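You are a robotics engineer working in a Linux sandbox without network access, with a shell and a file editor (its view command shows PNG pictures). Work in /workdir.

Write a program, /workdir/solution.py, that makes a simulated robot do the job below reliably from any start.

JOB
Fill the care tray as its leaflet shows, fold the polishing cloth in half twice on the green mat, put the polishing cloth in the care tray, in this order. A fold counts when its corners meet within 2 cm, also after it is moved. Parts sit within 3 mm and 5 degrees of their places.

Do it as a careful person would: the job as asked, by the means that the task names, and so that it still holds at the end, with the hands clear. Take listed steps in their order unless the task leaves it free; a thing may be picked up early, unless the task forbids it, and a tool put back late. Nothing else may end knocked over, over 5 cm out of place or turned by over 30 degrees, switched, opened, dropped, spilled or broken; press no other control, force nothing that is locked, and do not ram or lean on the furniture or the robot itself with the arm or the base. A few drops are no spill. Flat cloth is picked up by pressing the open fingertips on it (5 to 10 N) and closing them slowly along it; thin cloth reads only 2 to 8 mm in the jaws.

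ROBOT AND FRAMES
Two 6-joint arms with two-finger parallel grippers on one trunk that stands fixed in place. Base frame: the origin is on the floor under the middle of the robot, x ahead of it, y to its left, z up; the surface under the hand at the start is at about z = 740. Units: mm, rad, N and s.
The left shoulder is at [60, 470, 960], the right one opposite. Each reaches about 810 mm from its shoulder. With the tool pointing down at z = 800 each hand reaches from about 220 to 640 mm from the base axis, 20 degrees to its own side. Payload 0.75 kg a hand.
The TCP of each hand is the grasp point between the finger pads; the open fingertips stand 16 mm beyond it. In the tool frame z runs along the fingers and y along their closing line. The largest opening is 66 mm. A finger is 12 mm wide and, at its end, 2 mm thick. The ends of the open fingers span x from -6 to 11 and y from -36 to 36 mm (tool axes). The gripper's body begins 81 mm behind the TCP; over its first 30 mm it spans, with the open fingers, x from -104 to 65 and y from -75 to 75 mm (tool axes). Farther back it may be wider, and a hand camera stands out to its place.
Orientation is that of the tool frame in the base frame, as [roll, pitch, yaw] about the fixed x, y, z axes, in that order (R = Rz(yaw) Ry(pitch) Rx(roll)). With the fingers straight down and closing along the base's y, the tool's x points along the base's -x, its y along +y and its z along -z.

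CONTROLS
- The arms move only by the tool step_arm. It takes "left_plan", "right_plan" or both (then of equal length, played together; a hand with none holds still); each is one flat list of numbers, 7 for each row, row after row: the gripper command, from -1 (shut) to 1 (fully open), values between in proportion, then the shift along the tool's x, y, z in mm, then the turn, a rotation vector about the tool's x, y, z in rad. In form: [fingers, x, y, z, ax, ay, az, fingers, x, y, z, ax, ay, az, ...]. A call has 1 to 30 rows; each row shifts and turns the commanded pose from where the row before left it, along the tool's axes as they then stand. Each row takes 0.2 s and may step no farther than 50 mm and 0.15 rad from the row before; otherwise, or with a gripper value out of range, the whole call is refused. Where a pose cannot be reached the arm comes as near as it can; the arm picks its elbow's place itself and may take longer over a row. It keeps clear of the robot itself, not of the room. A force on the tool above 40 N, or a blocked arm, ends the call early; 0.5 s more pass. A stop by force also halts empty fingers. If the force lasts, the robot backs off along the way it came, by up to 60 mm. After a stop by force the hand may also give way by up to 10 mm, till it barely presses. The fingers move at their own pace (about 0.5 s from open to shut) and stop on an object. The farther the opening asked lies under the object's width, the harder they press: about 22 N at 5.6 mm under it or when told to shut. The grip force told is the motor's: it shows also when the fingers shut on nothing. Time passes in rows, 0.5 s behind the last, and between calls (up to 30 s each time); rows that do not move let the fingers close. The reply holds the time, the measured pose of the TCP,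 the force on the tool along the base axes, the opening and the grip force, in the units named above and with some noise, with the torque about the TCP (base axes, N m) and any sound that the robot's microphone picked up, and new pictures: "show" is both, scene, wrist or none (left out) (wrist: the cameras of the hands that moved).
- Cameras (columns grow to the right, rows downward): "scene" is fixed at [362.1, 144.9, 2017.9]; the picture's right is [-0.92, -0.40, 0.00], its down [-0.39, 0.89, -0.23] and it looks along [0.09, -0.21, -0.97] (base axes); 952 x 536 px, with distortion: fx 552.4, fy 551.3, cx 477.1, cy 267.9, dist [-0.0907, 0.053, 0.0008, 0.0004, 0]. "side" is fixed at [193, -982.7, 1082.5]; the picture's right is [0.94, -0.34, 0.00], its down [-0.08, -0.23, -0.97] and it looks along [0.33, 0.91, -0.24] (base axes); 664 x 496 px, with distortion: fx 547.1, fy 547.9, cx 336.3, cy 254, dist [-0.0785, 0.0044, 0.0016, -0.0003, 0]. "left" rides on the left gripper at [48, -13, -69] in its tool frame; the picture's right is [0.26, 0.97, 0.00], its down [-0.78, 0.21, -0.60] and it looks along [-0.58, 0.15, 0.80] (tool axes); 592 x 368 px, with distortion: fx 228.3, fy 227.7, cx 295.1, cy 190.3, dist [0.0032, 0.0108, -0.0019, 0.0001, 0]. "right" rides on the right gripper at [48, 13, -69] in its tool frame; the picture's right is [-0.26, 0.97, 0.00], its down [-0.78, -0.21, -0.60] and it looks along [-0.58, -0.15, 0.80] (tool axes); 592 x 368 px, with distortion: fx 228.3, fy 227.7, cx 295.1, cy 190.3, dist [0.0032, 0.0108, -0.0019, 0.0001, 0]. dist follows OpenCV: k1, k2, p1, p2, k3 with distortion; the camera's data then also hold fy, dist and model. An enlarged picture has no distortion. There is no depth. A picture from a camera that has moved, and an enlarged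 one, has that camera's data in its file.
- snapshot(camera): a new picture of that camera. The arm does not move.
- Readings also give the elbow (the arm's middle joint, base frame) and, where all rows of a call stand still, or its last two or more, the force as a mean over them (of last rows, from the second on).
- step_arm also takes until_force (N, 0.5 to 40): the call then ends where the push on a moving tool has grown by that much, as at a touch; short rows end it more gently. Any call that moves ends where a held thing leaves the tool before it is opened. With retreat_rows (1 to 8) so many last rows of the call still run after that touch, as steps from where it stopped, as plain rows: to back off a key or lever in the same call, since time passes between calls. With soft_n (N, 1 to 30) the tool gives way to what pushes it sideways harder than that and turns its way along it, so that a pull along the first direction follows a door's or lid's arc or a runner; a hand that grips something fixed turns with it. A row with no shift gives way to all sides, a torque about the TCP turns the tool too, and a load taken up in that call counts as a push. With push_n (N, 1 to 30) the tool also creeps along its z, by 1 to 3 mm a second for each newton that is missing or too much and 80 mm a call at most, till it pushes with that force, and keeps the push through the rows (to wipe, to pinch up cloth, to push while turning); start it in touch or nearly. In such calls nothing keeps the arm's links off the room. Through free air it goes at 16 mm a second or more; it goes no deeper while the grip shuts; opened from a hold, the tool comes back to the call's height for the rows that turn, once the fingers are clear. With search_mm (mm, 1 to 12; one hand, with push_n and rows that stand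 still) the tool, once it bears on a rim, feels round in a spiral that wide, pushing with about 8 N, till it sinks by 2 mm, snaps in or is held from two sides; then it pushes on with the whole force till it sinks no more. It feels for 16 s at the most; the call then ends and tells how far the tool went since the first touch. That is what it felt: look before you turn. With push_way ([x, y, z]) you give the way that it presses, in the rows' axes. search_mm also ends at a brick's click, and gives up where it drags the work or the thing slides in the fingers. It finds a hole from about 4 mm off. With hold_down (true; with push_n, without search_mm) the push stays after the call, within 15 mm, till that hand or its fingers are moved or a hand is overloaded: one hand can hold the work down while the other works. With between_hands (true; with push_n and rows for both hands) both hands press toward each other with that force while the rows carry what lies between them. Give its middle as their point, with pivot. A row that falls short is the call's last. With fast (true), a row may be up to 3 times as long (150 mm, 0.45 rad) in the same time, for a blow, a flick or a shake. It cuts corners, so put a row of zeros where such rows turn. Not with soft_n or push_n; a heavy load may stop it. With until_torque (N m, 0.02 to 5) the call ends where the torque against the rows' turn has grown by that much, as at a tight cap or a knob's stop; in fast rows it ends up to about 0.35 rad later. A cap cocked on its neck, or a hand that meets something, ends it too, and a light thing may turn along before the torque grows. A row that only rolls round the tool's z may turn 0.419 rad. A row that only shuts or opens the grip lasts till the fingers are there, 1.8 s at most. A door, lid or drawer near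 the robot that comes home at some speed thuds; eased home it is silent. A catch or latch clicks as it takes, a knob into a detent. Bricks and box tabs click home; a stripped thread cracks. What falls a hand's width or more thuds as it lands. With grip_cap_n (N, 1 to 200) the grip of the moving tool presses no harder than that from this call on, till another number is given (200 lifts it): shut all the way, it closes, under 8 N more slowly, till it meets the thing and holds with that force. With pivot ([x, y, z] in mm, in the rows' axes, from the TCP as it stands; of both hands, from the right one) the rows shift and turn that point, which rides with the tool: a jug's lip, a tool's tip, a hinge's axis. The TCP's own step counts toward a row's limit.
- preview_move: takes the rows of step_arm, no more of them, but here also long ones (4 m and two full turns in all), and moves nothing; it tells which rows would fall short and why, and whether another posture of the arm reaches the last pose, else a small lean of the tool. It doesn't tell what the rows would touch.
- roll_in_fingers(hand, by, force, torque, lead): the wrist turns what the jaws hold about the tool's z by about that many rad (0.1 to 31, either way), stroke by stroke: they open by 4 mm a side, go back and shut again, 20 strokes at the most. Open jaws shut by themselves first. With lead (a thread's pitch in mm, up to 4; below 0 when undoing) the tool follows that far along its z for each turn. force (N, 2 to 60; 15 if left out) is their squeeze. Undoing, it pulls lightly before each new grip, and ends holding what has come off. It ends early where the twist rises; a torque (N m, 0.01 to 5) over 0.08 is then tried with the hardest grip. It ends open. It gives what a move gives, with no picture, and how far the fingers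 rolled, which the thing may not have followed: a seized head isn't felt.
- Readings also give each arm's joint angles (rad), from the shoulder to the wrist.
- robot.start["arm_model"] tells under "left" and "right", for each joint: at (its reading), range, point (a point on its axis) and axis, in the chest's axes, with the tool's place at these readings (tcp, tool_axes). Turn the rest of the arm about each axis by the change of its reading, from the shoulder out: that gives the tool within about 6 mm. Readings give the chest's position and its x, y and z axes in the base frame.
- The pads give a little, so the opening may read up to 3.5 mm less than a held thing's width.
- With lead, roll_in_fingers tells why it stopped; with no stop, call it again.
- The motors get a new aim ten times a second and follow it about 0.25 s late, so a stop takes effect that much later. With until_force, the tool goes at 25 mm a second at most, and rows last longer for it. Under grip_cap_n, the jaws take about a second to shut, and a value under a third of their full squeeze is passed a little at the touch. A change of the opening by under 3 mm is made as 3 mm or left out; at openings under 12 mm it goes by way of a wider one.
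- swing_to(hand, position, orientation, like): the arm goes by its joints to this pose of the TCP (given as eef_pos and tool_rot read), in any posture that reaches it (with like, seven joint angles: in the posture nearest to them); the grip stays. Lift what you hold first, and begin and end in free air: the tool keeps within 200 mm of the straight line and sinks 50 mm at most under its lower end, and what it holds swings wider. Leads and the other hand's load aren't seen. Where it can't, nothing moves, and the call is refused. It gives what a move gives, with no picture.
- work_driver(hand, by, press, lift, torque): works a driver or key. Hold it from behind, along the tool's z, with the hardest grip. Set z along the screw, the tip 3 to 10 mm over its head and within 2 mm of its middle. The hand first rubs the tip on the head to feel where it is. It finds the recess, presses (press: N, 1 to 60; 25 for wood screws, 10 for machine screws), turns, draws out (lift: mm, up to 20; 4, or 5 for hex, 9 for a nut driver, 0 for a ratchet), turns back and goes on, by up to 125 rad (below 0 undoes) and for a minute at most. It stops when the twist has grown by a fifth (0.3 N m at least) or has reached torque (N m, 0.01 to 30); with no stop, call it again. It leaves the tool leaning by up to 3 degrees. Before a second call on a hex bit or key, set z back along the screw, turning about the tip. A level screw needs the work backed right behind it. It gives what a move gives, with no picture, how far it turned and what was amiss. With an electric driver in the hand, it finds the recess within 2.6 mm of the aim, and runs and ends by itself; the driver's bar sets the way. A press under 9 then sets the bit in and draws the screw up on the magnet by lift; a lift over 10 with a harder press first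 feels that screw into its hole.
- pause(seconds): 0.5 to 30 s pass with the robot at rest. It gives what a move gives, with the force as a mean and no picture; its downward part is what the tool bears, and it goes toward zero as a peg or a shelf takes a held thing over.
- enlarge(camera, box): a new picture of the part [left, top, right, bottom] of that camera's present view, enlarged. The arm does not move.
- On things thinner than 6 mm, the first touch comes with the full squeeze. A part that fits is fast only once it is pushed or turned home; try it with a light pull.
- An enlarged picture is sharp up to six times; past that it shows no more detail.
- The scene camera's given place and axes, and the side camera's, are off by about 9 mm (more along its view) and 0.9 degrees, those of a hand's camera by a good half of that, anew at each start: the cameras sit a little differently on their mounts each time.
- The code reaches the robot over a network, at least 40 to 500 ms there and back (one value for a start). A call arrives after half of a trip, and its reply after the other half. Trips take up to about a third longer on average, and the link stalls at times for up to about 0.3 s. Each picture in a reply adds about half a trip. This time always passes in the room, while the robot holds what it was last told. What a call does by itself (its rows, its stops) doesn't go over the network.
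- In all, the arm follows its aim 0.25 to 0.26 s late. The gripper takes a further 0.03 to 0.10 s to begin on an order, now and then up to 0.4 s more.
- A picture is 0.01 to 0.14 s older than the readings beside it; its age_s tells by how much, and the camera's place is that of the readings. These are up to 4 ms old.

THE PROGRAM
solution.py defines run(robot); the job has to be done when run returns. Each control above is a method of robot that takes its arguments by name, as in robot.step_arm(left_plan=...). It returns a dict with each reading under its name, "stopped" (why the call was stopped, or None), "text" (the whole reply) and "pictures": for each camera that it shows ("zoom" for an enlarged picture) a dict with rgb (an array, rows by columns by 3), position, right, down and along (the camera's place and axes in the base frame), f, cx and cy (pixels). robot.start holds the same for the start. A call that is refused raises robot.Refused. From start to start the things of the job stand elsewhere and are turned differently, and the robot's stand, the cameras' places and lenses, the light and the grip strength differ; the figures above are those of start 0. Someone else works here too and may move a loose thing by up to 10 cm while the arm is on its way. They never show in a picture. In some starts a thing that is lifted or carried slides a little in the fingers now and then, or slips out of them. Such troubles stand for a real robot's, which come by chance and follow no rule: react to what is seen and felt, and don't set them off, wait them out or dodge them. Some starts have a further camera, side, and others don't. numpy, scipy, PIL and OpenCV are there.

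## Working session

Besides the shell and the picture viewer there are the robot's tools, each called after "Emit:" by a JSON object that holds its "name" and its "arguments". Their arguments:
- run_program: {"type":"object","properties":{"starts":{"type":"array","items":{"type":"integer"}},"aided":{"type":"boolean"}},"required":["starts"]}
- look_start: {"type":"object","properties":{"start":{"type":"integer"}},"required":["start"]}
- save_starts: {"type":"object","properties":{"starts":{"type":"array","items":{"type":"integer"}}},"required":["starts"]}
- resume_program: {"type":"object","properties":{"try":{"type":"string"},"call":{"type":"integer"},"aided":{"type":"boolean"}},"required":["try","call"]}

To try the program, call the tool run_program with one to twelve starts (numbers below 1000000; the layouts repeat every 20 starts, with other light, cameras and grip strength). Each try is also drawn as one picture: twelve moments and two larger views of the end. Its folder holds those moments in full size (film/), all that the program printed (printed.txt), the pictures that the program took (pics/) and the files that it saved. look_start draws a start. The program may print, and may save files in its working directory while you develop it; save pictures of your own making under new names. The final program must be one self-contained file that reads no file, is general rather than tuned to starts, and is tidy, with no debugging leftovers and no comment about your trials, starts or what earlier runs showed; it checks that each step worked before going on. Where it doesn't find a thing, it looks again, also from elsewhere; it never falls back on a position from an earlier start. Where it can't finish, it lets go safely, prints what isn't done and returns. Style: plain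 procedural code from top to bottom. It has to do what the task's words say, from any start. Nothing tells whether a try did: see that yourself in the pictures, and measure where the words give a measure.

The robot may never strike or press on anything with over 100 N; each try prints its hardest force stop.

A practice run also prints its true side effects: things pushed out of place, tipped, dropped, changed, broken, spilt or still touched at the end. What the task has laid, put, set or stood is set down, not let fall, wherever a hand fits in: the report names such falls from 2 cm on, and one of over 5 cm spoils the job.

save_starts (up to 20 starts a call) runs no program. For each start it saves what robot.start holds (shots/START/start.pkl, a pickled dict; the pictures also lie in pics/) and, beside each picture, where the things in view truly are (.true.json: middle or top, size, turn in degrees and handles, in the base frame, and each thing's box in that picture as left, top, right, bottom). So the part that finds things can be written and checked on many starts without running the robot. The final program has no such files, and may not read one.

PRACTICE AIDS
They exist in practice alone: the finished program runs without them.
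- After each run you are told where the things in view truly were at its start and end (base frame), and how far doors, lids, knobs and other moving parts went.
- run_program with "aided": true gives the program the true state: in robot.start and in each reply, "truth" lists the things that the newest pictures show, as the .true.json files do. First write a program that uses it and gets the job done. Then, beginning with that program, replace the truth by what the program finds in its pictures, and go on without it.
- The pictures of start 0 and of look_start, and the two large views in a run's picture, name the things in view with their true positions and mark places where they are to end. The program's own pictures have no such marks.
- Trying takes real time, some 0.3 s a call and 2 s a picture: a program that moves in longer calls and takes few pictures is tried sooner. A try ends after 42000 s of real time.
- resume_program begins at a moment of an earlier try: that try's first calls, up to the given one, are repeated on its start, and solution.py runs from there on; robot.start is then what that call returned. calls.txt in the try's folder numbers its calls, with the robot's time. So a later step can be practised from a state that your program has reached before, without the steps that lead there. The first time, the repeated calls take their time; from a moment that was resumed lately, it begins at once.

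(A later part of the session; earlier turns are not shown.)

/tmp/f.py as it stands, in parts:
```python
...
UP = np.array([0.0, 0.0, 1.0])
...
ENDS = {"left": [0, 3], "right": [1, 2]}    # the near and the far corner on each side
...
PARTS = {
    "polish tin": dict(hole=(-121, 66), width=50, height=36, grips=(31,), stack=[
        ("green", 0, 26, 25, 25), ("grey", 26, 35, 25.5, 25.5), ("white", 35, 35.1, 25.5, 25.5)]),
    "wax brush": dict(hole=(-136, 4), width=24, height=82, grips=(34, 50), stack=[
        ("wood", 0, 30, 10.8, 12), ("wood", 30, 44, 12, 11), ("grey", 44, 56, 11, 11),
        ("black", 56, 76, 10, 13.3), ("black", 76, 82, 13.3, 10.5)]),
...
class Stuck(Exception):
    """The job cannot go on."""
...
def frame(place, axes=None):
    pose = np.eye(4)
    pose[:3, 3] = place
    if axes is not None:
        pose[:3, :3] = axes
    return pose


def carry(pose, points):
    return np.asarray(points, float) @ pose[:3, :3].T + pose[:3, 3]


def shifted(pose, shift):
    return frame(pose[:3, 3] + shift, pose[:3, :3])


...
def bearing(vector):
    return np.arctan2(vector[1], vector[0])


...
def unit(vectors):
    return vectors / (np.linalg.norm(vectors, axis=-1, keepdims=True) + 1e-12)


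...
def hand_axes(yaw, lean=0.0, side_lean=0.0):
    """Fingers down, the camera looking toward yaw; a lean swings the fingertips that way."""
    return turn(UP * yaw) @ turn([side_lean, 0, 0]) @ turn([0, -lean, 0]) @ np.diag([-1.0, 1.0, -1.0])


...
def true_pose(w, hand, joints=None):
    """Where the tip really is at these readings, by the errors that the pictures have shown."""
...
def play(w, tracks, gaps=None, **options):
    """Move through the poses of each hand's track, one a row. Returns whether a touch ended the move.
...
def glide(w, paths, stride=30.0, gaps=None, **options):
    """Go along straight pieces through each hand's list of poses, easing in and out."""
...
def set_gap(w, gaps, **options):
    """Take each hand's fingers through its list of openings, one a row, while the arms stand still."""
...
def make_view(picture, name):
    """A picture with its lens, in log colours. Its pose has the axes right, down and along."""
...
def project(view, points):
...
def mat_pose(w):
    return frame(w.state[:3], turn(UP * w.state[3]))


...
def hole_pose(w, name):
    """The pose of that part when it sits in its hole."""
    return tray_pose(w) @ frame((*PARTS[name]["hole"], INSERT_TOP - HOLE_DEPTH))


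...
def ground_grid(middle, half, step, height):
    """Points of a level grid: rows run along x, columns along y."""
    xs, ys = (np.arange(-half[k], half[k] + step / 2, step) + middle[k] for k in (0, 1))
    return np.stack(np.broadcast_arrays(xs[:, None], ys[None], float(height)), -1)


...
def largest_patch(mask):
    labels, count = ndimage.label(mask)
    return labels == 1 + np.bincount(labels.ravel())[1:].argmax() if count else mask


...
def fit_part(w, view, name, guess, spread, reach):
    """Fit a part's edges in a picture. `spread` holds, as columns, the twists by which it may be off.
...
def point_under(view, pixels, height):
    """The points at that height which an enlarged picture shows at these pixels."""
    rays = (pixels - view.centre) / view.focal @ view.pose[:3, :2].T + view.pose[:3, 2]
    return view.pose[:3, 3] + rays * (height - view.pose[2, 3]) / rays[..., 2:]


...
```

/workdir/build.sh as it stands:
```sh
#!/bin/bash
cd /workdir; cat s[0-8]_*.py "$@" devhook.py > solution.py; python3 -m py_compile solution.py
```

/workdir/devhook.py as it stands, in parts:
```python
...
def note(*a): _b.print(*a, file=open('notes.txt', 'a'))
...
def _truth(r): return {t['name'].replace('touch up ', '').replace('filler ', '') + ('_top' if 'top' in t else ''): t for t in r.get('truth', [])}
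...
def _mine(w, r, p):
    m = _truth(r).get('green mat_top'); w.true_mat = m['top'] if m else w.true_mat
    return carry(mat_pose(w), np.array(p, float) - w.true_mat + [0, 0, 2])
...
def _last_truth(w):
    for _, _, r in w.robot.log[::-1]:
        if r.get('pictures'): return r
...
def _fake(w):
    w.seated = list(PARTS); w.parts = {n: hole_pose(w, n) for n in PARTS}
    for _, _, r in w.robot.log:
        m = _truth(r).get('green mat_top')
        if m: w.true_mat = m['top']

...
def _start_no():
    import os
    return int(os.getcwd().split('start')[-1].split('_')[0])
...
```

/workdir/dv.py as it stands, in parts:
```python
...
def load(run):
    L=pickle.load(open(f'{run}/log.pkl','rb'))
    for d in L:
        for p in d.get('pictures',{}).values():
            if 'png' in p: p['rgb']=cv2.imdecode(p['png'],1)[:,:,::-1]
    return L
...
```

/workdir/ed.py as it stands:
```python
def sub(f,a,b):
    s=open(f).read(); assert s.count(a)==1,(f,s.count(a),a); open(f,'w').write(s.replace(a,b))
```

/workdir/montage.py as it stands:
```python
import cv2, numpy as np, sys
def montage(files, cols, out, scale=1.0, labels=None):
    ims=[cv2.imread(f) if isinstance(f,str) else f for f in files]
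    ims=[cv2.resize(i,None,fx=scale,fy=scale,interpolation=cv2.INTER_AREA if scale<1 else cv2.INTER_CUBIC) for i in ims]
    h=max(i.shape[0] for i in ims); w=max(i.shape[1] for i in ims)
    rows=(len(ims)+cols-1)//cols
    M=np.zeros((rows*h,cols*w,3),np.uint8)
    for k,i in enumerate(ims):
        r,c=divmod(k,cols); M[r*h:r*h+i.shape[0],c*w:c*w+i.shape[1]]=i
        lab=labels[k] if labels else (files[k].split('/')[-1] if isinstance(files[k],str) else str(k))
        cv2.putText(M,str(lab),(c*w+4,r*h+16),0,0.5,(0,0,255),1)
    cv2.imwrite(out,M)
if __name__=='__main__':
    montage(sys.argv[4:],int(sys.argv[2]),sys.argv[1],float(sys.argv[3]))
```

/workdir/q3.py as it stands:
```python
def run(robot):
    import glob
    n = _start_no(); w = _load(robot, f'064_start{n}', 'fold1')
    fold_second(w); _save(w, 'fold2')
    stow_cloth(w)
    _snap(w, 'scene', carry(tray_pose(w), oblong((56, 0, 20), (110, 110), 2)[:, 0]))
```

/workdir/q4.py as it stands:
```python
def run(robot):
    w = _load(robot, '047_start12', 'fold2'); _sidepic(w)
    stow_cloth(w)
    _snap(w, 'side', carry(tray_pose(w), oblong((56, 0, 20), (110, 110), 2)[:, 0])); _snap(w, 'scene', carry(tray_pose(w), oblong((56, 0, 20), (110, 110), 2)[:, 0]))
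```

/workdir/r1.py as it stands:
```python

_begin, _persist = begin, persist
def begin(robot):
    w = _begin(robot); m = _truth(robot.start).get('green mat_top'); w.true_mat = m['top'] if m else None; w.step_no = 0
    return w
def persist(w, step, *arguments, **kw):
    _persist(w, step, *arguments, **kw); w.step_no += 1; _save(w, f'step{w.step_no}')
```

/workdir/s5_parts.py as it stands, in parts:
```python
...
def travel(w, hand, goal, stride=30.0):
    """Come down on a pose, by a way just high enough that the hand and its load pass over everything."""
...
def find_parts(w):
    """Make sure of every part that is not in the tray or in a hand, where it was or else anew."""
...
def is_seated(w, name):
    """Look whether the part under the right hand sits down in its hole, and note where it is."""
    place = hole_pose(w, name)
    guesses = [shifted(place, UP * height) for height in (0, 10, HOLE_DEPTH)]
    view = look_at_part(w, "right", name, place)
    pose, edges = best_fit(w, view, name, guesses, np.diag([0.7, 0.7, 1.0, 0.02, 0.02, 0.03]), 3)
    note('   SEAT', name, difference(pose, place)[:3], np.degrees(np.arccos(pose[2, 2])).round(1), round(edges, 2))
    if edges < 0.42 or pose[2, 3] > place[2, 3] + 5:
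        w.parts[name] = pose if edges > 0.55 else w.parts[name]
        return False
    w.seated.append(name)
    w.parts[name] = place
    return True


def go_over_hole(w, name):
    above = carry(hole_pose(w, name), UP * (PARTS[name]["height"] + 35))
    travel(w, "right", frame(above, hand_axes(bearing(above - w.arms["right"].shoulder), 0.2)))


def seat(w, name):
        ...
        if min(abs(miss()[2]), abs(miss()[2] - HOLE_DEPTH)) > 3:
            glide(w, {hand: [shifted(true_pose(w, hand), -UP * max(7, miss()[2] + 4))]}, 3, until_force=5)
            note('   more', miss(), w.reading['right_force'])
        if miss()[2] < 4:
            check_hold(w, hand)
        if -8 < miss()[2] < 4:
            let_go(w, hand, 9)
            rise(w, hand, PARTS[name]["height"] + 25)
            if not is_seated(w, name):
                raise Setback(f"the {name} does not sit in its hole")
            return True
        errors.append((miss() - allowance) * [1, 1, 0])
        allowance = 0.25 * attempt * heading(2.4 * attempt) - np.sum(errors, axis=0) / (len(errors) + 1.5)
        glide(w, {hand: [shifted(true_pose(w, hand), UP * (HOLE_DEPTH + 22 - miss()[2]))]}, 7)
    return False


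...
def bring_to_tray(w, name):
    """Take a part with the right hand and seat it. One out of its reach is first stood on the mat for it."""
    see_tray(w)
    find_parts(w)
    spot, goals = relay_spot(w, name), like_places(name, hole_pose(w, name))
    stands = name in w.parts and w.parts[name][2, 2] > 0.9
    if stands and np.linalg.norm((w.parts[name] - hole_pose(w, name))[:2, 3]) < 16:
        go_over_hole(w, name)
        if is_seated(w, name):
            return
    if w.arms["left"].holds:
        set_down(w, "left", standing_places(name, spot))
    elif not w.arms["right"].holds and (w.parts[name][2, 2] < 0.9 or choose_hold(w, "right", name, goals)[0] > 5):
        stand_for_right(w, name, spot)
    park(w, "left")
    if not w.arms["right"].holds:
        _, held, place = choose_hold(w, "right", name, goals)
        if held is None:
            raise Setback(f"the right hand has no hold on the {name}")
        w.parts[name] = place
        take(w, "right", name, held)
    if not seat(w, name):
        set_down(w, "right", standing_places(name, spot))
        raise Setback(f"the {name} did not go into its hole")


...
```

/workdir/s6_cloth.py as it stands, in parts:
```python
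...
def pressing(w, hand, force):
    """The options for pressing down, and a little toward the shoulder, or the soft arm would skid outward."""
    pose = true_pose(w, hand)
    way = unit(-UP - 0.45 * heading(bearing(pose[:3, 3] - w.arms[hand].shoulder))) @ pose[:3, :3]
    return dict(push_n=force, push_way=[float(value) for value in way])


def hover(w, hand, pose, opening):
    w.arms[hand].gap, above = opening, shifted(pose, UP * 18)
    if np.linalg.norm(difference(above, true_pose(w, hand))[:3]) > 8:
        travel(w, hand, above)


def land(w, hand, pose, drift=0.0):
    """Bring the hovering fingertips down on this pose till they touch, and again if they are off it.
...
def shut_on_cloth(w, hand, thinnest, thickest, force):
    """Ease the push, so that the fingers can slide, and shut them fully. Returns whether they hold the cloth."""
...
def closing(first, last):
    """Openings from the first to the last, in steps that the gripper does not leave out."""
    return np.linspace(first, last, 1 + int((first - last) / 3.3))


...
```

View /workdir/v/a.png

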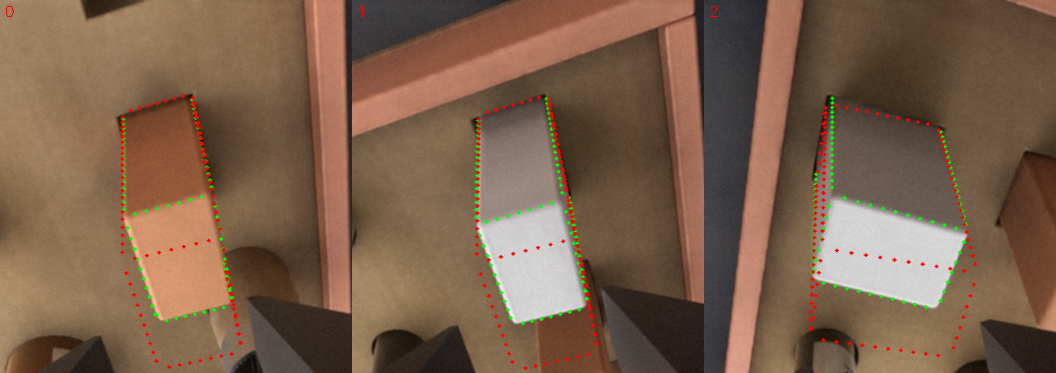

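```bash
cd /workdir && python3 - <<'EOF'
from ed import sub
sub('s5_parts.py','np.diag([0.7, 0.7, 1.0, 0.02, 0.02, 0.03]), 3)','np.diag([0.7, 0.7, 1.0, 0.02, 0.02, 0.03]), 3, 0.08)')
sub('s5_parts.py','''def go_over_hole(w, name):
    above = carry(hole_pose(w, name), UP * (PARTS[name]["height"] + 35))
    travel(w, "right", frame(above, hand_axes(bearing(above - w.arms["right"].shoulder), 0.2)))
''','''def find_in_hole(w, name):
    """Take the right hand over the part's hole, and look from there whether it sits in it."""
    above = carry(hole_pose(w, name), UP * (PARTS[name]["height"] + 35))
    travel(w, "right", frame(above, hand_axes(bearing(above - w.arms["right"].shoulder), 0.2)))
    return is_seated(w, name)
''')
sub('s5_parts.py','''            if not is_seated(w, name):
                raise''','''            if not is_seated(w, name) and not find_in_hole(w, name):
                raise''')
sub('s5_parts.py','''    if stands and np.linalg.norm((w.parts[name] - hole_pose(w, name))[:2, 3]) < 16:
        go_over_hole(w, name)
        if is_seated(w, name):
            return
''','''    if stands and np.linalg.norm((w.parts[name] - hole_pose(w, name))[:2, 3]) < 16 and find_in_hole(w, name):
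        return
''')
sub('s5_parts.py','''            go_over_hole(w, name)
            is_seated(w, name)
''','''            find_in_hole(w, name)
''')
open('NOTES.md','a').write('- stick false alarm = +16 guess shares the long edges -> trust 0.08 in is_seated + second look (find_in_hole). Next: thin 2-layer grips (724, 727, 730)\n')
EOF
python3 final.py /tmp/f.py; cat > d117.py <<'EOF'
import pickle,sys,glob,numpy as np,cv2
from types import SimpleNamespace
src=''.join(open(f).read() for f in sorted(glob.glob('s[0-8]_*.py'))); note=lambda *a:None; exec(src)
D=[]
for f in sorted(glob.glob('v/bf_*.pkl')):
    for s in pickle.load(open(f,'rb')):
        if s['kind']!='is_seated': continue
        w=SimpleNamespace(state=s['state'],parts=s['parts']); name=s['name']
        v=make_view(dict(s['pic'],rgb=cv2.imdecode(s['pic']['png'],1)[:,:,::-1]),s['hand']); v.pose=s['pose'].copy()
        v.hidden=np.unpackbits(s['hidden'])[:v.hidden.size].reshape(v.hidden.shape)>0
        e=[fit_part(w,v,name,g,s['spread'],s['reach'])[1] for g in s['guesses']]; D.append((round(float(max(e[1:])-e[0]),2),round(float(e[0]),2),name))
print(len(D),sorted(D)[::-1][:8],sorted(D,key=lambda d:d[1])[:6])
EOF
python3 d117.py; for s in 724 727 730; do ls runs/133_start$s/pics | grep png | tail -28 | tr '\n' ' ' | sed 's/_zoom.png//g'; echo; done
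```

```text
unused top: []
2141 lines; longest 120
260 [(0.04, 0.67, 'white stick'), (0.02, 0.83, 'wax brush'), (0.02, 0.63, 'white pen'), (0.02, 0.63, 'beech stick'), (0.02, 0.49, 'beech stick'), (0.01, 0.71, 'oil bottle'), (0.01, 0.7, 'oil bottle'), (0.01, 0.69, 'oil bottle')] [(0.01, 0.32, 'wax brush'), (-0.07, 0.33, 'wax brush'), (-0.16, 0.46, 'white pen'), (0.02, 0.49, 'beech stick'), (-0.15, 0.49, 'wax brush'), (-0.18, 0.49, 'white pen')]
321_scene.png 322 325 337 346_scene.png 347 348_scene.png 349 351 371_scene.png 372 374 390 395_scene.png 396 397_scene.png 398 400 407_scene.png 408 410 412_scene.png 413 414 416 437 443_scene.png 444 
341 342_scene.png 343 350_scene.png 351 353 377_scene.png 378 380 396 401_scene.png 402 403_scene.png 404 406 414_scene.png 415 417 426_scene.png 427 429 431_scene.png 432 433 435 452 459_scene.png 460 
365_scene.png 366 369 382 390_scene.png 391 392_scene.png 393 395 416_scene.png 417 419 434 440_scene.png 441 442_scene.png 443 445 453_scene.png 454 456 458_scene.png 459 460 462 476 483_scene.png 484 
```

```bash
cd /workdir && cat > d120.py <<'EOF'
# d120.py cols scale START:idx,idx ... : top-down crops around the cloth from a run's saved scene zooms
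import sys,json,glob,numpy as np,cv2
from types import SimpleNamespace
from montage import montage
src=''.join(open(f).read() for f in sorted(glob.glob('s[0-8]_*.py'))); note=lambda *a:None; exec(src)
ims=[];lab=[]
for a in sys.argv[3:]:
    run,ks=a.split(':')
    for k in ks.split(','):
        b=f'runs/{run.replace("_","_start")}/pics/{k}_zoom'; p=json.load(open(b+'.json')); p['rgb']=cv2.imread(b+'.png')[:,:,::-1]; v=make_view(p,'scene'); v.pose=v.told
        im=np.log(p['rgb']+4.); m=largest_patch((im[...,1]-im[...,2]>.45)&(im[...,0]-im[...,2]>.55)&(im[...,0]-im[...,1]<.3)); P=point_under(v,np.argwhere(m)[::50,::-1],744); c=(P.min(0)+P.max(0))/2
        half=np.array([max(95,np.ptp(P[:,0])/2+12),165]); g=ground_grid(c,half,1/float(sys.argv[2]),744); px=project(v,g.reshape(-1,3)).reshape(*g.shape[:2],2).astype(np.float32)
        o=cv2.remap(np.ascontiguousarray(p['rgb'][:,:,::-1]),px[...,0],px[...,1],cv2.INTER_LINEAR)[::-1,::-1].astype(np.float32)
        ims.append(np.clip(o+1.5*(o-cv2.GaussianBlur(o,(0,0),4)),0,255).astype(np.uint8)); lab.append(run[4:]+' '+k)
montage(ims,int(sys.argv[1]),'v/a.png',1.0,lab)
EOF
python3 d120.py 4 1.15 133_724:349,372,390,396 133_727:341,351,378,402 133_730:393,417,434,441
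```

```text
(no output)
```

View /workdir/v/a.png

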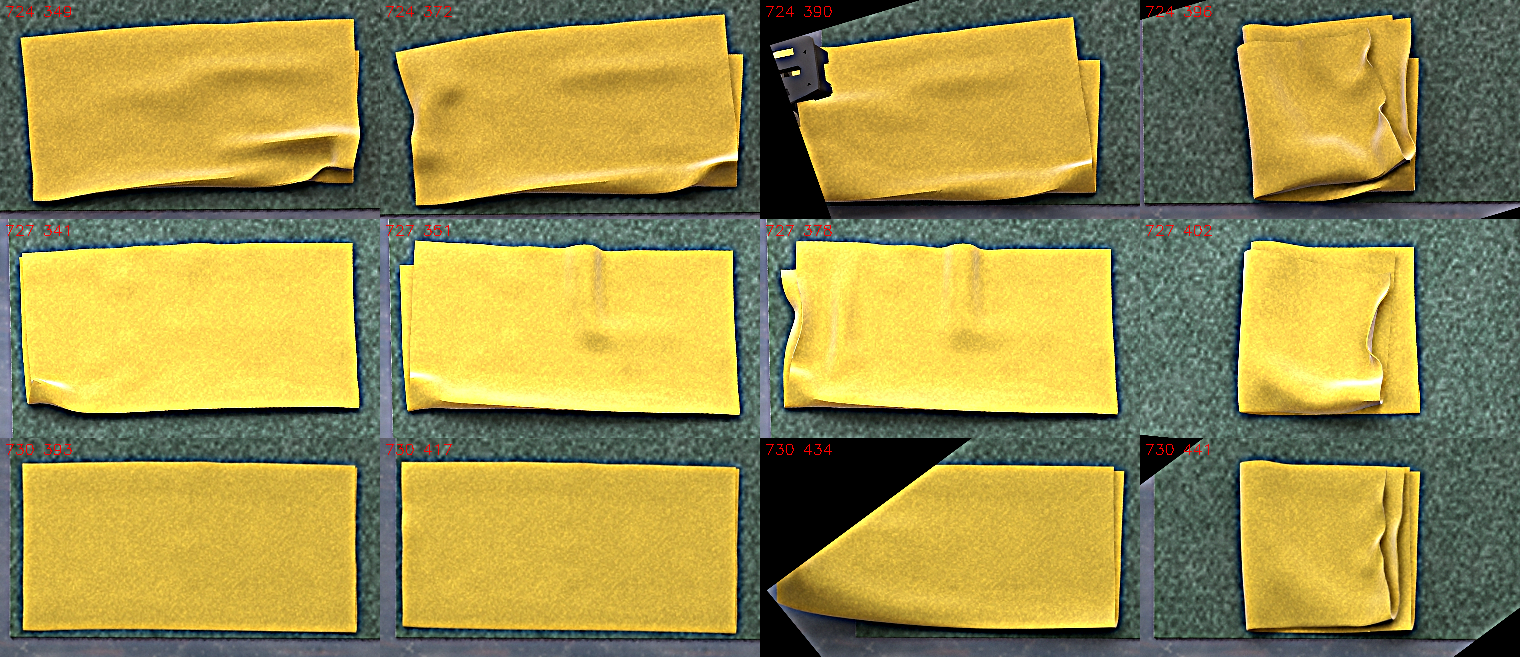

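```bash
cd /workdir
cat d103.py; grep -n "def gather" -A14 old_s6_055.txt | head -30; grep -n -i "opening\|pinch(" q4.py | head
```

```text
import sys,pickle,glob,re,numpy as np,types
src=''.join(open(f).read() for f in sorted(glob.glob('s[0-8]_*.py'))); G={'note':lambda *a:None}; exec(src,G); g=types.SimpleNamespace(**G)
out=[]
for d in sorted(sum([glob.glob(f'runs/{r}_start*') for r in sys.argv[1:]],[])):
    try:
        t=open(d+'/notes.txt').read(); h=eval(re.search(r'HANG near, far (.*)',t)[1])
        ck=re.findall(r'checkpoint (\w+) after call (\d+)',t[:t.index('plan [')])[-1]
        w=types.SimpleNamespace(**pickle.load(open(f'{d}/ckpt_{ck[0]}.pkl','rb'))); L=pickle.load(open(d+'/log.pkl','rb'))
    except Exception as e: continue
    C=None; seen=set(); last=None
    for k in range(int(ck[1]),len(L)):
        n,kw,r=L[k]
        c=[x for x in r.get('truth',[]) if x['name']=='polishing cloth']
        if c and not seen and r['pictures']: C=g.carry(g.mat_pose(w),np.array(c[0]['own_corners'],float)-w.true_mat+[0,0,2])
        if n=='step_arm' and kw.get("push_n")==9.0:
            hand='left' if 'left_plan' in kw else 'right'
            if hand in seen: continue
            seen.add(hand); a,b=(C[0],C[3]) if hand=='left' else (C[1],C[2]); mid=(a+b)/2; far=g.unit(b-a); inw=np.cross(far,g.UP)*g.SIDE[hand]
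            P=[]
            for rr in (last,r,L[k+1][2]):
                w.reading=rr; p=g.true_pose(w,hand); P.append(((p[:3,3]-mid)@far,(p[:3,3]-mid)@inw,p[2,3]-g.bench_z(w),np.degrees(np.arcsin(p[2,1])),np.degrees(np.arcsin(abs(p[:3,1]@inw))),np.degrees(np.arccos(-p[2,2]))))
            hh=h[:2] if hand=='left' else h[2:]
            out.append((hand,P[0][0],f"{d[5:8]}_{d[-3:]} {hand[0]} along {P[0][0]:4.1f} {P[1][0]:4.1f} {P[2][0]:4.1f} in {P[0][1]:4.1f} {P[1][1]:4.1f} {P[2][1]:4.1f} z {P[0][2]:3.1f} {P[1][2]:3.1f} {P[2][2]:3.1f} roll {P[0][3]:4.1f} {P[1][3]:4.1f} lean {P[0][5]:.0f} hang {hh} {'<<<' if abs(hh[0]-hh[1])>6 else ''}",P))
        if 'left_eef_pos' in r: last=r
        if len(seen)==2: break
pickle.dump(out,open('v/pinches.pkl','wb'))
for hand in ('left','right'):
    R=sorted(x for x in out if x[0]==hand); A=np.array([x[3] for x in R]); print(hand,len(R)); print(A.mean(0).round(1)); print(A.std(0).round(1))
    for i,x in enumerate(R):
        if i<4 or i>=len(R)-4 or '<<<' in x[2]: print(x[2])
47:def gather(w, hand, pose_at, opening, force):
48-    """Press the open fingertips on the cloth and shut them slowly. `pose_at` gives the pose for each opening."""
49-    arm, first = w.arms[hand], pose_at(opening)
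50-    arm.gap = opening
51-    travel(w, hand, shifted(first, UP * 16))
52-    for attempt in range(3):
53-        glide(w, {hand: [shifted(first, UP * 5)]}, 4)
54-        miss = carry(np.linalg.inv(first), true_pose(w, hand)[:3, 3] - UP * 5)
55-        if np.abs(miss[:2]).max() < 2.5 or attempt == 2:
56-            break
57-        glide(w, {hand: [shifted(first, UP * 35), shifted(first, UP * 16)]}, 8)
58-    glide(w, {hand: [shifted(first, -UP * 5)]}, 3, until_force=4)
59-    touch, gaps = true_pose(w, hand), np.linspace(opening, 9, int((opening - 5) / 3.4))
60-    sweep, way = unit(difference(pose_at(0), first)[:3] * [1, 1, 0]), [float(value) for value in press_way(w, hand, first)]
61-    track = [shifted(nudged(touch, difference(pose_at(gap), first)), sweep * np.interp(opening - gap, (0, 7, 40), (0, getattr(w, 'over', 3), getattr(w, 'over', 3)))) for gap in gaps]
```

```bash
cd /workdir && sed -i "s#w=types.SimpleNamespace(\*\*pickle.load(open(f'{d}/ckpt_{ck\[0\]}.pkl','rb')))#f=f'{d}/ckpt_{ck[0]}.pkl'; import gzip; w=types.SimpleNamespace(**pickle.load((gzip.open if open(f,'rb').read(2)==b'\\\\x1f\\\\x8b' else open)(f,'rb')))#" d103.py && python3 d103.py '0[7-9]?' '1[0-2][0-9]' '13[0-2]' 2>&1 | cut -c1-130; grep -n "gather(\|pinch" q4.py q3.py old_s6_055.txt c4.py | head -8 | cut -c1-200
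```

```text
left 40
[[ 0.3 23.7  6.4  0.   1.6 17. ]
 [-0.7 25.7  6.1  0.8  1.6 18. ]
 [-1.3 24.7  6.3  0.5  1.5 17.5]]
[[4.6 1.3 1.6 0.2 0.5 3.5]
 [5.4 1.6 0.7 0.4 0.6 3.7]
 [5.4 1.6 0.7 0.4 0.5 3.6]]
131_622 l along -10.5 -12.3 -12.9 in 20.8 23.8 22.1 z 4.7 4.4 4.9 roll  0.2  0.9 lean 16 hang [113, 145] <<<
130_622 l along -10.2 -13.7 -14.0 in 20.3 22.5 20.9 z 4.7 4.7 4.9 roll -0.4  0.1 lean 16 hang [128, 109] <<<
132_695 l along -9.8 -10.8 -12.5 in 24.0 24.9 23.7 z 6.6 6.4 6.5 roll  0.1  0.6 lean 16 hang [118, 147] <<<
132_680 l along -9.8 -15.0 -15.7 in 22.2 24.4 22.9 z 8.6 8.2 8.1 roll  0.0  0.6 lean 32 hang [119, 150] <<<
132_685 l along -9.1 -10.0 -10.9 in 23.9 26.1 24.8 z 6.0 5.9 6.3 roll  0.1  0.7 lean 16 hang [118, 147] <<<
130_624 l along  5.9  6.4  5.4 in 22.5 24.7 23.3 z 5.7 5.5 5.7 roll -0.2  0.4 lean 16 hang [132, 130] 
132_648 l along  8.7  9.0  7.2 in 25.0 25.6 24.1 z 6.7 6.7 6.9 roll -0.0  0.5 lean 16 hang [128, 110] <<<
132_640 l along  8.9  7.3  6.8 in 26.6 28.0 26.8 z 8.7 8.8 9.1 roll -0.3  0.9 lean 32 hang [129, 117] <<<
131_624 l along 10.2 12.5 12.1 in 25.6 27.7 27.0 z 6.0 6.2 5.7 roll  0.4  1.5 lean 16 hang [144, 119] <<<
right 40
[[ 1.3 22.1  6.4 -0.1  3.1 17.1]
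 [ 0.9 24.1  6.3 -0.9  3.2 18.1]
 [-0.1 23.1  6.5 -0.6  3.  17.6]]
[[3.6 1.5 0.5 0.2 0.3 2.1]
 [4.1 2.1 0.5 0.4 0.3 2.1]
 [4.1 2.2 0.5 0.4 0.4 2. ]]
131_623 r along -9.1 -10.5 -11.5 in 24.1 28.1 26.1 z 6.2 5.9 6.2 roll -0.3 -1.0 lean 20 hang [120, 148] <<<
130_623 r along -6.2 -9.7 -10.3 in 25.6 28.0 26.4 z 6.5 5.8 6.5 roll -0.1 -0.0 lean 21 hang [146, 97] <<<
090_212 r along -1.3 -0.1 -2.5 in 20.4 22.0 20.1 z 6.1 5.9 6.2 roll  0.1 -0.8 lean 16 hang [134, 132] 
092_211 r along -1.0  2.6  0.7 in 19.9 20.7 19.2 z 6.4 6.0 6.5 roll  0.3 -1.2 lean 16 hang [133, 131] 
130_624 r along  0.5  0.2 -1.2 in 22.5 25.8 24.1 z 5.6 5.4 5.9 roll -0.4 -1.4 lean 16 hang [130, 113] <<<
130_625 r along  7.7  6.6  5.5 in 22.0 24.6 23.0 z 6.3 6.3 6.6 roll -0.1 -0.8 lean 16 hang [129, 124] 
131_625 r along  9.8 13.1 11.8 in 21.3 22.6 21.4 z 6.2 6.4 6.6 roll  0.1 -1.0 lean 16 hang [130, 116] <<<
132_667 r along 10.2  9.8  8.4 in 20.7 23.1 21.4 z 7.0 7.1 7.2 roll -0.0 -1.2 lean 16 hang [128, 124] 
132_673 r along 11.5 10.2 10.6 in 21.2 22.4 22.1 z 5.4 5.7 5.7 roll -0.1 -0.9 lean 16 hang [148, 116] <<<
old_s6_055.txt:47:def gather(w, hand, pose_at, opening, force):
old_s6_055.txt:144:                gather(w, hand, lambda gap: ways[hand][0], opening, 9.0)
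old_s6_055.txt:147:                note('   pinch failed', opening)
old_s6_055.txt:176:    gather(w, hand, pose_at, 38.0, 6.0)
old_s6_055.txt:209:    gather(w, hand, pose_at, float(depth + 8), force)
c4.py:14:        pinch(w, hand, spot, hand_axes(yaw, lean), G, 7)
c4.py:17:    _side(w); _corners(w, 'pinched')
c4.py:18:    _save(w, 'pinched')
```

```bash
cd /workdir
cat > p12.py <<'EOF'

_TRIALS = eval(open('/workdir/variant.txt').read())
def pinch(w, hand, pose):
    opening, ease, lift, *offsets = _TRIALS[_start_no()]
    if not hasattr(w, 'C0'): r = _last_truth(w); w.C0 = _mine(w, r, _truth(r)['polishing cloth']['own_corners'])
    a, b = w.C0[ENDS[hand]]; off = lambda: round(float((true_pose(w, hand)[:3, 3] - (a + b) / 2) @ unit(b - a)), 1)
    pose = shifted(pose, mat_pose(w)[:3, 0] * offsets[hand == 'right'])
    for _ in range(3):
        hover(w, hand, pose, opening)
        land(w, hand, pose, 1.2); o1, g1 = off(), w.reading[hand + '_finger_gap']
        gaps = [*closing(opening, ease), ease, ease] if ease > 11 else [*closing(opening, ease), 0, 0]
        play(w, {hand: [true_pose(w, hand)] * len(gaps)}, {hand: gaps}, **pressing(w, hand, 9.0)); o2, g2, z = off(), w.reading[hand + '_finger_gap'], true_pose(w, hand)[2, 3]
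        if lift: glide(w, {hand: [shifted(true_pose(w, hand), UP * lift)]}, 2)
        if lift:
            dz = true_pose(w, hand)[2, 3] - z; set_gap(w, {hand: [g2, 0, 0, 0]}); ok = 1.2 < w.reading[hand + '_finger_gap'] < 5.5
            if ok: w.arms[hand].load, w.arms[hand].trail = w.reading[hand + '_finger_gap'], [true_pose(w, hand)]
        else: ok = shut_on_cloth(w, hand, 1.2, 5.5, 1.0); dz = true_pose(w, hand)[2, 3] - z
        note('PIN', hand[0], opening, ease, lift, 'off', o1, o2, 'gaps', g1, g2, w.reading[hand + '_finger_gap'], round(w.reading[hand + '_finger_force']), 'dz', round(dz, 1))
        if ok: return
    raise Stuck('no grip')
def run(robot):
    w = begin(robot); persist(w, survey)
    find_parts(w); w.step_no = 8
    try: persist(w, change_cloth, fold_first, "flat", "folded once", tries=2)
    except Stuck as e:
        if 'reach' not in str(e): raise
        note('FAKE'); _fake(w); persist(w, change_cloth, fold_first, "flat", "folded once", tries=2)
EOF
python3 - <<'EOF'
T={}
for i,s in enumerate([742,743,744,746,749,751,762,763,764,766,769,771]):
    T[s]=(43.5,19.5,0 if i<6 else 2.5,*((5,-5) if i%2 else (-5,5)))
open('/workdir/variant.txt','w').write(repr(T))
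EOF
./build.sh r1.py p12.py
```

```text
(no output)
```

Emit:
{"name": "run_program", "arguments": {"starts": [742,743,744,746,762,763,764,766], "aided": true}}

```text
start 742: the program ran to its end; ended at 221 s after 92 calls; force stops 0; side effects: none; picture: runs/134_start742/film.png
truly, at the start (base frame, mm): polish tin middle [659.0, 257.0, 758.0], turned -84.0 degrees; oil bottle middle [431.0, 317.0, 784.0], turned -110.0 degrees; wax brush middle [576.0, 201.0, 781.0], turned 81.0 degrees; beech touch up pen middle [500.0, 220.0, 792.0], turned -90.0 degrees; white touch up pen middle [500.0, 300.0, 792.0], turned -90.0 degrees; beech filler stick middle [585.0, 294.0, 770.0], turned -67.0 degrees; white filler stick middle [360.0, 213.0, 770.0], turned 85.0 degrees; polishing cloth middle [479.0, -26.0, 745.0], its own corners [[321.0, 93.0, 743.0], [353.0, -183.0, 743.0], [636.0, -136.0, 743.0], [608.0, 118.0, 743.0]], 94% lying open; green mat top [470.0, -15.0, 742.0], turned -90.0 degrees; care tray top [526.0, -320.0, 744.0], turned -90.0 degrees; care tray middle [470.0, -320.0, 755.0], turned -90.0 degrees; small drawer box middle [570.0, 580.0, 762.0], turned -90.0 degrees
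truly, at the end (base frame, mm): polish tin middle [659.0, 257.0, 758.0], turned -84.0 degrees; oil bottle middle [431.0, 317.0, 784.0], turned -110.0 degrees; wax brush middle [576.0, 201.0, 781.0], turned 81.0 degrees; beech touch up pen middle [500.0, 220.0, 792.0], turned -90.0 degrees; white touch up pen middle [500.0, 300.0, 792.0], turned -90.0 degrees; beech filler stick middle [585.0, 294.0, 770.0], turned -67.0 degrees; white filler stick middle [360.0, 213.0, 770.0], turned 85.0 degrees; polishing cloth middle [378.0, 7.0, 744.0], its own corners [[432.0, 156.0, 743.0], [444.0, -129.0, 743.0], [445.0, -141.0, 745.0], [462.0, 141.0, 743.0]], 54% lying open; green mat top [470.0, -15.0, 742.0], turned -90.0 degrees; care tray top [526.0, -320.0, 744.0], turned -90.0 degrees; riser side middle [365.0, -630.0, 780.0], turned 90.0 degrees; riser divider middle [435.0, -630.0, 780.0], turned 90.0 degrees; riser side middle [505.0, -630.0, 780.0], turned 90.0 degrees; care tray middle [470.0, -320.0, 755.0], turned -90.0 degrees; small drawer box middle [570.0, 580.0, 762.0], turned -90.0 degrees
cpu 15.3

start 743: the program ran to its end; ended at 172 s after 77 calls; force stops 0; side effects: none; picture: runs/134_start743/film.png
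truly, at the start (base frame, mm): polish tin middle [368.0, 330.0, 758.0], turned -145.0 degrees; oil bottle middle [591.0, 291.0, 784.0], turned 178.0 degrees; wax brush middle [396.0, 414.0, 781.0], turned 82.0 degrees; beech touch up pen middle [500.0, 270.0, 792.0], turned -90.0 degrees; white touch up pen middle [500.0, 350.0, 792.0], turned -90.0 degrees; beech filler stick middle [425.0, 257.0, 770.0], turned -60.0 degrees; white filler stick middle [314.0, 255.0, 770.0], turned 44.0 degrees; polishing cloth middle [479.0, 44.0, 744.0], its own corners [[339.0, 185.0, 743.0], [331.0, -93.0, 743.0], [618.0, -87.0, 743.0], [627.0, 168.0, 743.0]], 94% lying open; green mat top [470.0, 35.0, 742.0], turned -90.0 degrees; care tray top [526.0, -270.0, 744.0], turned -90.0 degrees; care tray middle [470.0, -270.0, 755.0], turned -90.0 degrees
truly, at the end (base frame, mm): polish tin middle [368.0, 330.0, 758.0], turned -145.0 degrees; oil bottle middle [591.0, 291.0, 784.0], turned 178.0 degrees; wax brush middle [396.0, 414.0, 781.0], turned 82.0 degrees; beech touch up pen middle [500.0, 270.0, 792.0], turned -90.0 degrees; white touch up pen middle [500.0, 350.0, 792.0], turned -90.0 degrees; beech filler stick middle [425.0, 257.0, 770.0], turned -60.0 degrees; white filler stick middle [314.0, 255.0, 770.0], turned 44.0 degrees; polishing cloth middle [379.0, 51.0, 744.0], its own corners [[450.0, 190.0, 743.0], [433.0, -96.0, 743.0], [443.0, -94.0, 745.0], [456.0, 194.0, 744.0]], 51% lying open; green mat top [470.0, 35.0, 742.0], turned -90.0 degrees; care tray top [526.0, -270.0, 744.0], turned -90.0 degrees; riser side middle [365.0, -580.0, 780.0], turned 90.0 degrees; riser divider middle [435.0, -580.0, 780.0], turned 90.0 degrees; riser side middle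 [505.0, -580.0, 780.0], turned 90.0 degrees; small drawer box middle [570.0, 630.0, 762.0], turned -90.0 degrees; care tray middle [470.0, -270.0, 755.0], turned -90.0 degrees
cpu 16.1

start 744: the program ran to its end; ended at 200 s after 82 calls; force stops 0; side effects: none; picture: runs/134_start744/film.png
truly, at the start (base frame, mm): polish tin middle [411.0, 280.0, 758.0], turned -16.0 degrees; oil bottle middle [305.0, 204.0, 784.0], turned 141.0 degrees; wax brush middle [626.0, 303.0, 781.0], turned -102.0 degrees; beech touch up pen middle [500.0, 220.0, 792.0], turned -90.0 degrees; white touch up pen middle [500.0, 300.0, 792.0], turned -90.0 degrees; beech filler stick middle [534.0, 290.0, 770.0], turned -53.0 degrees; white filler stick middle [345.0, 358.0, 770.0], turned 68.0 degrees; polishing cloth middle [478.0, -18.0, 744.0], its own corners [[334.0, 118.0, 743.0], [335.0, -160.0, 743.0], [621.0, -145.0, 743.0], [622.0, 111.0, 743.0]], 94% lying open; green mat top [470.0, -15.0, 742.0], turned -90.0 degrees; care tray top [526.0, -320.0, 744.0], turned -90.0 degrees; care tray middle [470.0, -320.0, 755.0], turned -90.0 degrees; small drawer box middle [570.0, 580.0, 762.0], turned -90.0 degrees
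truly, at the end (base frame, mm): polish tin middle [411.0, 280.0, 758.0], turned -16.0 degrees; oil bottle middle [305.0, 204.0, 784.0], turned 141.0 degrees; wax brush middle [626.0, 303.0, 781.0], turned -102.0 degrees; beech touch up pen middle [500.0, 220.0, 792.0], turned -90.0 degrees; white touch up pen middle [500.0, 300.0, 792.0], turned -90.0 degrees; beech filler stick middle [534.0, 290.0, 770.0], turned -53.0 degrees; white filler stick middle [345.0, 358.0, 770.0], turned 68.0 degrees; polishing cloth middle [387.0, -31.0, 744.0], its own corners [[443.0, 118.0, 743.0], [451.0, -170.0, 744.0], [450.0, -182.0, 746.0], [467.0, 104.0, 743.0]], 52% lying open; green mat top [470.0, -15.0, 742.0], turned -90.0 degrees; care tray top [526.0, -320.0, 744.0], turned -90.0 degrees; riser side middle [365.0, -630.0, 780.0], turned 90.0 degrees; riser divider middle [435.0, -630.0, 780.0], turned 90.0 degrees; riser side middle [505.0, -630.0, 780.0], turned 90.0 degrees; small drawer box middle [570.0, 580.0, 762.0], turned -90.0 degrees; care tray middle [470.0, -320.0, 755.0], turned -90.0 degrees
cpu 16.5

start 746: the program ran to its end; ended at 170 s after 78 calls; force stops 0; side effects: none; picture: runs/134_start746/film.png
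truly, at the start (base frame, mm): polish tin middle [363.0, 207.0, 758.0], turned -30.0 degrees; oil bottle middle [640.0, 254.0, 784.0], turned -147.0 degrees; wax brush middle [442.0, 289.0, 781.0], turned -5.0 degrees; beech touch up pen middle [500.0, 220.0, 792.0], turned -90.0 degrees; white touch up pen middle [500.0, 300.0, 792.0], turned -90.0 degrees; beech filler stick middle [389.0, 284.0, 770.0], turned 134.0 degrees; white filler stick middle [299.0, 235.0, 770.0], turned 4.0 degrees; polishing cloth middle [462.0, 0.0, 744.0], its own corners [[311.0, 129.0, 743.0], [326.0, -149.0, 743.0], [612.0, -120.0, 743.0], [600.0, 136.0, 743.0]], 94% lying open; green mat top [470.0, -15.0, 742.0], turned -90.0 degrees; care tray top [526.0, -320.0, 744.0], turned -90.0 degrees; care tray middle [470.0, -320.0, 755.0], turned -90.0 degrees
truly, at the end (base frame, mm): polish tin middle [363.0, 207.0, 758.0], turned -30.0 degrees; oil bottle middle [640.0, 254.0, 784.0], turned -147.0 degrees; wax brush middle [442.0, 289.0, 781.0], turned -5.0 degrees; beech touch up pen middle [500.0, 220.0, 792.0], turned -90.0 degrees; white touch up pen middle [500.0, 300.0, 792.0], turned -90.0 degrees; beech filler stick middle [389.0, 284.0, 770.0], turned 134.0 degrees; white filler stick middle [299.0, 235.0, 770.0], turned 4.0 degrees; polishing cloth middle [376.0, -6.0, 744.0], its own corners [[444.0, 137.0, 743.0], [443.0, -151.0, 743.0], [440.0, -151.0, 745.0], [445.0, 137.0, 744.0]], 51% lying open; green mat top [470.0, -15.0, 742.0], turned -90.0 degrees; care tray top [526.0, -320.0, 744.0], turned -90.0 degrees; riser side middle [365.0, -630.0, 780.0], turned 90.0 degrees; riser divider middle [435.0, -630.0, 780.0], turned 90.0 degrees; riser side middle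 [505.0, -630.0, 780.0], turned 90.0 degrees; care tray middle [470.0, -320.0, 755.0], turned -90.0 degrees; small drawer box middle [570.0, 580.0, 762.0], turned -90.0 degrees
cpu 16.9

start 762: the program ran to its end; ended at 188 s after 84 calls; force stops 0; side effects: none; picture: runs/134_start762/film.png
truly, at the start (base frame, mm): polish tin middle [659.0, 257.0, 758.0], turned -84.0 degrees; oil bottle middle [431.0, 317.0, 784.0], turned -110.0 degrees; wax brush middle [576.0, 201.0, 781.0], turned 81.0 degrees; beech touch up pen middle [500.0, 220.0, 792.0], turned -90.0 degrees; white touch up pen middle [500.0, 300.0, 792.0], turned -90.0 degrees; beech filler stick middle [585.0, 294.0, 770.0], turned -67.0 degrees; white filler stick middle [360.0, 213.0, 770.0], turned 85.0 degrees; polishing cloth middle [479.0, -26.0, 745.0], its own corners [[321.0, 93.0, 743.0], [353.0, -183.0, 743.0], [636.0, -136.0, 743.0], [608.0, 118.0, 743.0]], 94% lying open; green mat top [470.0, -15.0, 742.0], turned -90.0 degrees; care tray top [526.0, -320.0, 744.0], turned -90.0 degrees; care tray middle [470.0, -320.0, 755.0], turned -90.0 degrees; small drawer box middle [570.0, 580.0, 762.0], turned -90.0 degrees
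truly, at the end (base frame, mm): polish tin middle [659.0, 257.0, 758.0], turned -84.0 degrees; oil bottle middle [431.0, 317.0, 784.0], turned -110.0 degrees; wax brush middle [576.0, 201.0, 781.0], turned 81.0 degrees; beech touch up pen middle [500.0, 220.0, 792.0], turned -90.0 degrees; white touch up pen middle [500.0, 300.0, 792.0], turned -90.0 degrees; beech filler stick middle [585.0, 294.0, 770.0], turned -67.0 degrees; white filler stick middle [360.0, 213.0, 770.0], turned 85.0 degrees; polishing cloth middle [382.0, 6.0, 744.0], its own corners [[448.0, 157.0, 743.0], [464.0, -129.0, 743.0], [436.0, -144.0, 746.0], [449.0, 143.0, 745.0]], 53% lying open; green mat top [470.0, -15.0, 742.0], turned -90.0 degrees; care tray top [526.0, -320.0, 744.0], turned -90.0 degrees; riser side middle [365.0, -630.0, 780.0], turned 90.0 degrees; riser divider middle [435.0, -630.0, 780.0], turned 90.0 degrees; riser side middle [505.0, -630.0, 780.0], turned 90.0 degrees; care tray middle [470.0, -320.0, 755.0], turned -90.0 degrees; small drawer box middle [570.0, 580.0, 762.0], turned -90.0 degrees
cpu 15.3

start 763: the program ran to its end; ended at 172 s after 80 calls; force stops 0; side effects: none; picture: runs/134_start763/film.png
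truly, at the start (base frame, mm): polish tin middle [368.0, 330.0, 758.0], turned -145.0 degrees; oil bottle middle [591.0, 291.0, 784.0], turned 178.0 degrees; wax brush middle [396.0, 414.0, 781.0], turned 82.0 degrees; beech touch up pen middle [500.0, 270.0, 792.0], turned -90.0 degrees; white touch up pen middle [500.0, 350.0, 792.0], turned -90.0 degrees; beech filler stick middle [425.0, 257.0, 770.0], turned -60.0 degrees; white filler stick middle [314.0, 255.0, 770.0], turned 44.0 degrees; polishing cloth middle [479.0, 44.0, 744.0], its own corners [[339.0, 185.0, 743.0], [331.0, -93.0, 743.0], [618.0, -87.0, 743.0], [627.0, 168.0, 743.0]], 94% lying open; green mat top [470.0, 35.0, 742.0], turned -90.0 degrees; care tray top [526.0, -270.0, 744.0], turned -90.0 degrees; care tray middle [470.0, -270.0, 755.0], turned -90.0 degrees; small drawer box middle [570.0, 630.0, 762.0], turned -90.0 degrees
truly, at the end (base frame, mm): polish tin middle [368.0, 330.0, 758.0], turned -145.0 degrees; oil bottle middle [591.0, 291.0, 784.0], turned 178.0 degrees; wax brush middle [396.0, 414.0, 781.0], turned 82.0 degrees; beech touch up pen middle [500.0, 270.0, 792.0], turned -90.0 degrees; white touch up pen middle [500.0, 350.0, 792.0], turned -90.0 degrees; beech filler stick middle [425.0, 257.0, 770.0], turned -60.0 degrees; white filler stick middle [314.0, 255.0, 770.0], turned 44.0 degrees; polishing cloth middle [387.0, 57.0, 744.0], its own corners [[451.0, 193.0, 743.0], [441.0, -91.0, 744.0], [469.0, -78.0, 743.0], [453.0, 210.0, 743.0]], 54% lying open; green mat top [470.0, 35.0, 742.0], turned -90.0 degrees; care tray top [526.0, -270.0, 744.0], turned -90.0 degrees; riser side middle [365.0, -580.0, 780.0], turned 90.0 degrees; riser divider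 middle [435.0, -580.0, 780.0], turned 90.0 degrees; riser side middle [505.0, -580.0, 780.0], turned 90.0 degrees; small drawer box middle [570.0, 630.0, 762.0], turned -90.0 degrees; care tray middle [470.0, -270.0, 755.0], turned -90.0 degrees
cpu 16.1

start 764: the program ran to its end; ended at 174 s after 81 calls; force stops 0; side effects: none; picture: runs/134_start764/film.png
truly, at the start (base frame, mm): polish tin middle [411.0, 280.0, 758.0], turned -16.0 degrees; oil bottle middle [305.0, 204.0, 784.0], turned 141.0 degrees; wax brush middle [626.0, 303.0, 781.0], turned -102.0 degrees; beech touch up pen middle [500.0, 220.0, 792.0], turned -90.0 degrees; white touch up pen middle [500.0, 300.0, 792.0], turned -90.0 degrees; beech filler stick middle [534.0, 290.0, 770.0], turned -53.0 degrees; white filler stick middle [345.0, 358.0, 770.0], turned 68.0 degrees; polishing cloth middle [478.0, -18.0, 744.0], its own corners [[334.0, 118.0, 743.0], [335.0, -160.0, 743.0], [621.0, -145.0, 743.0], [622.0, 111.0, 743.0]], 94% lying open; green mat top [470.0, -15.0, 742.0], turned -90.0 degrees; care tray top [526.0, -320.0, 744.0], turned -90.0 degrees; care tray middle [470.0, -320.0, 755.0], turned -90.0 degrees; small drawer box middle [570.0, 580.0, 762.0], turned -90.0 degrees
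truly, at the end (base frame, mm): polish tin middle [411.0, 280.0, 758.0], turned -16.0 degrees; oil bottle middle [305.0, 204.0, 784.0], turned 141.0 degrees; wax brush middle [626.0, 303.0, 781.0], turned -102.0 degrees; beech touch up pen middle [500.0, 220.0, 792.0], turned -90.0 degrees; white touch up pen middle [500.0, 300.0, 792.0], turned -90.0 degrees; beech filler stick middle [534.0, 290.0, 770.0], turned -53.0 degrees; white filler stick middle [345.0, 358.0, 770.0], turned 68.0 degrees; polishing cloth middle [387.0, -32.0, 743.0], its own corners [[453.0, 113.0, 743.0], [456.0, -175.0, 743.0], [455.0, -176.0, 745.0], [453.0, 113.0, 745.0]], 52% lying open; green mat top [470.0, -15.0, 742.0], turned -90.0 degrees; care tray top [526.0, -320.0, 744.0], turned -90.0 degrees; riser side middle [365.0, -630.0, 780.0], turned 90.0 degrees; riser divider middle [435.0, -630.0, 780.0], turned 90.0 degrees; riser side middle [505.0, -630.0, 780.0], turned 90.0 degrees; small drawer box middle [570.0, 580.0, 762.0], turned -90.0 degrees; care tray middle [470.0, -320.0, 755.0], turned -90.0 degrees
cpu 16.7

start 766: the program ran to its end; ended at 189 s after 78 calls; force stops 0; side effects: none; picture: runs/134_start766/film.png
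truly, at the start (base frame, mm): polish tin middle [363.0, 207.0, 758.0], turned -30.0 degrees; oil bottle middle [640.0, 254.0, 784.0], turned -147.0 degrees; wax brush middle [442.0, 289.0, 781.0], turned -5.0 degrees; beech touch up pen middle [500.0, 220.0, 792.0], turned -90.0 degrees; white touch up pen middle [500.0, 300.0, 792.0], turned -90.0 degrees; beech filler stick middle [389.0, 284.0, 770.0], turned 134.0 degrees; white filler stick middle [299.0, 235.0, 770.0], turned 4.0 degrees; polishing cloth middle [462.0, 0.0, 744.0], its own corners [[311.0, 129.0, 743.0], [326.0, -149.0, 743.0], [612.0, -120.0, 743.0], [600.0, 136.0, 743.0]], 94% lying open; green mat top [470.0, -15.0, 742.0], turned -90.0 degrees; care tray top [526.0, -320.0, 744.0], turned -90.0 degrees; care tray middle [470.0, -320.0, 755.0], turned -90.0 degrees
truly, at the end (base frame, mm): polish tin middle [363.0, 207.0, 758.0], turned -30.0 degrees; oil bottle middle [640.0, 254.0, 784.0], turned -147.0 degrees; wax brush middle [442.0, 289.0, 781.0], turned -5.0 degrees; beech touch up pen middle [500.0, 220.0, 792.0], turned -90.0 degrees; white touch up pen middle [500.0, 300.0, 792.0], turned -90.0 degrees; beech filler stick middle [389.0, 284.0, 770.0], turned 134.0 degrees; white filler stick middle [299.0, 235.0, 770.0], turned 4.0 degrees; polishing cloth middle [367.0, -24.0, 746.0], its own corners [[433.0, 124.0, 743.0], [437.0, -164.0, 743.0], [432.0, -166.0, 745.0], [424.0, 120.0, 745.0]], 47% lying open; green mat top [470.0, -15.0, 742.0], turned -90.0 degrees; care tray top [526.0, -320.0, 744.0], turned -90.0 degrees; riser side middle [365.0, -630.0, 780.0], turned 90.0 degrees; riser divider middle [435.0, -630.0, 780.0], turned 90.0 degrees; riser side middle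 [505.0, -630.0, 780.0], turned 90.0 degrees; care tray middle [470.0, -320.0, 755.0], turned -90.0 degrees; small drawer box middle [570.0, 580.0, 762.0], turned -90.0 degrees
cpu 16.8
```

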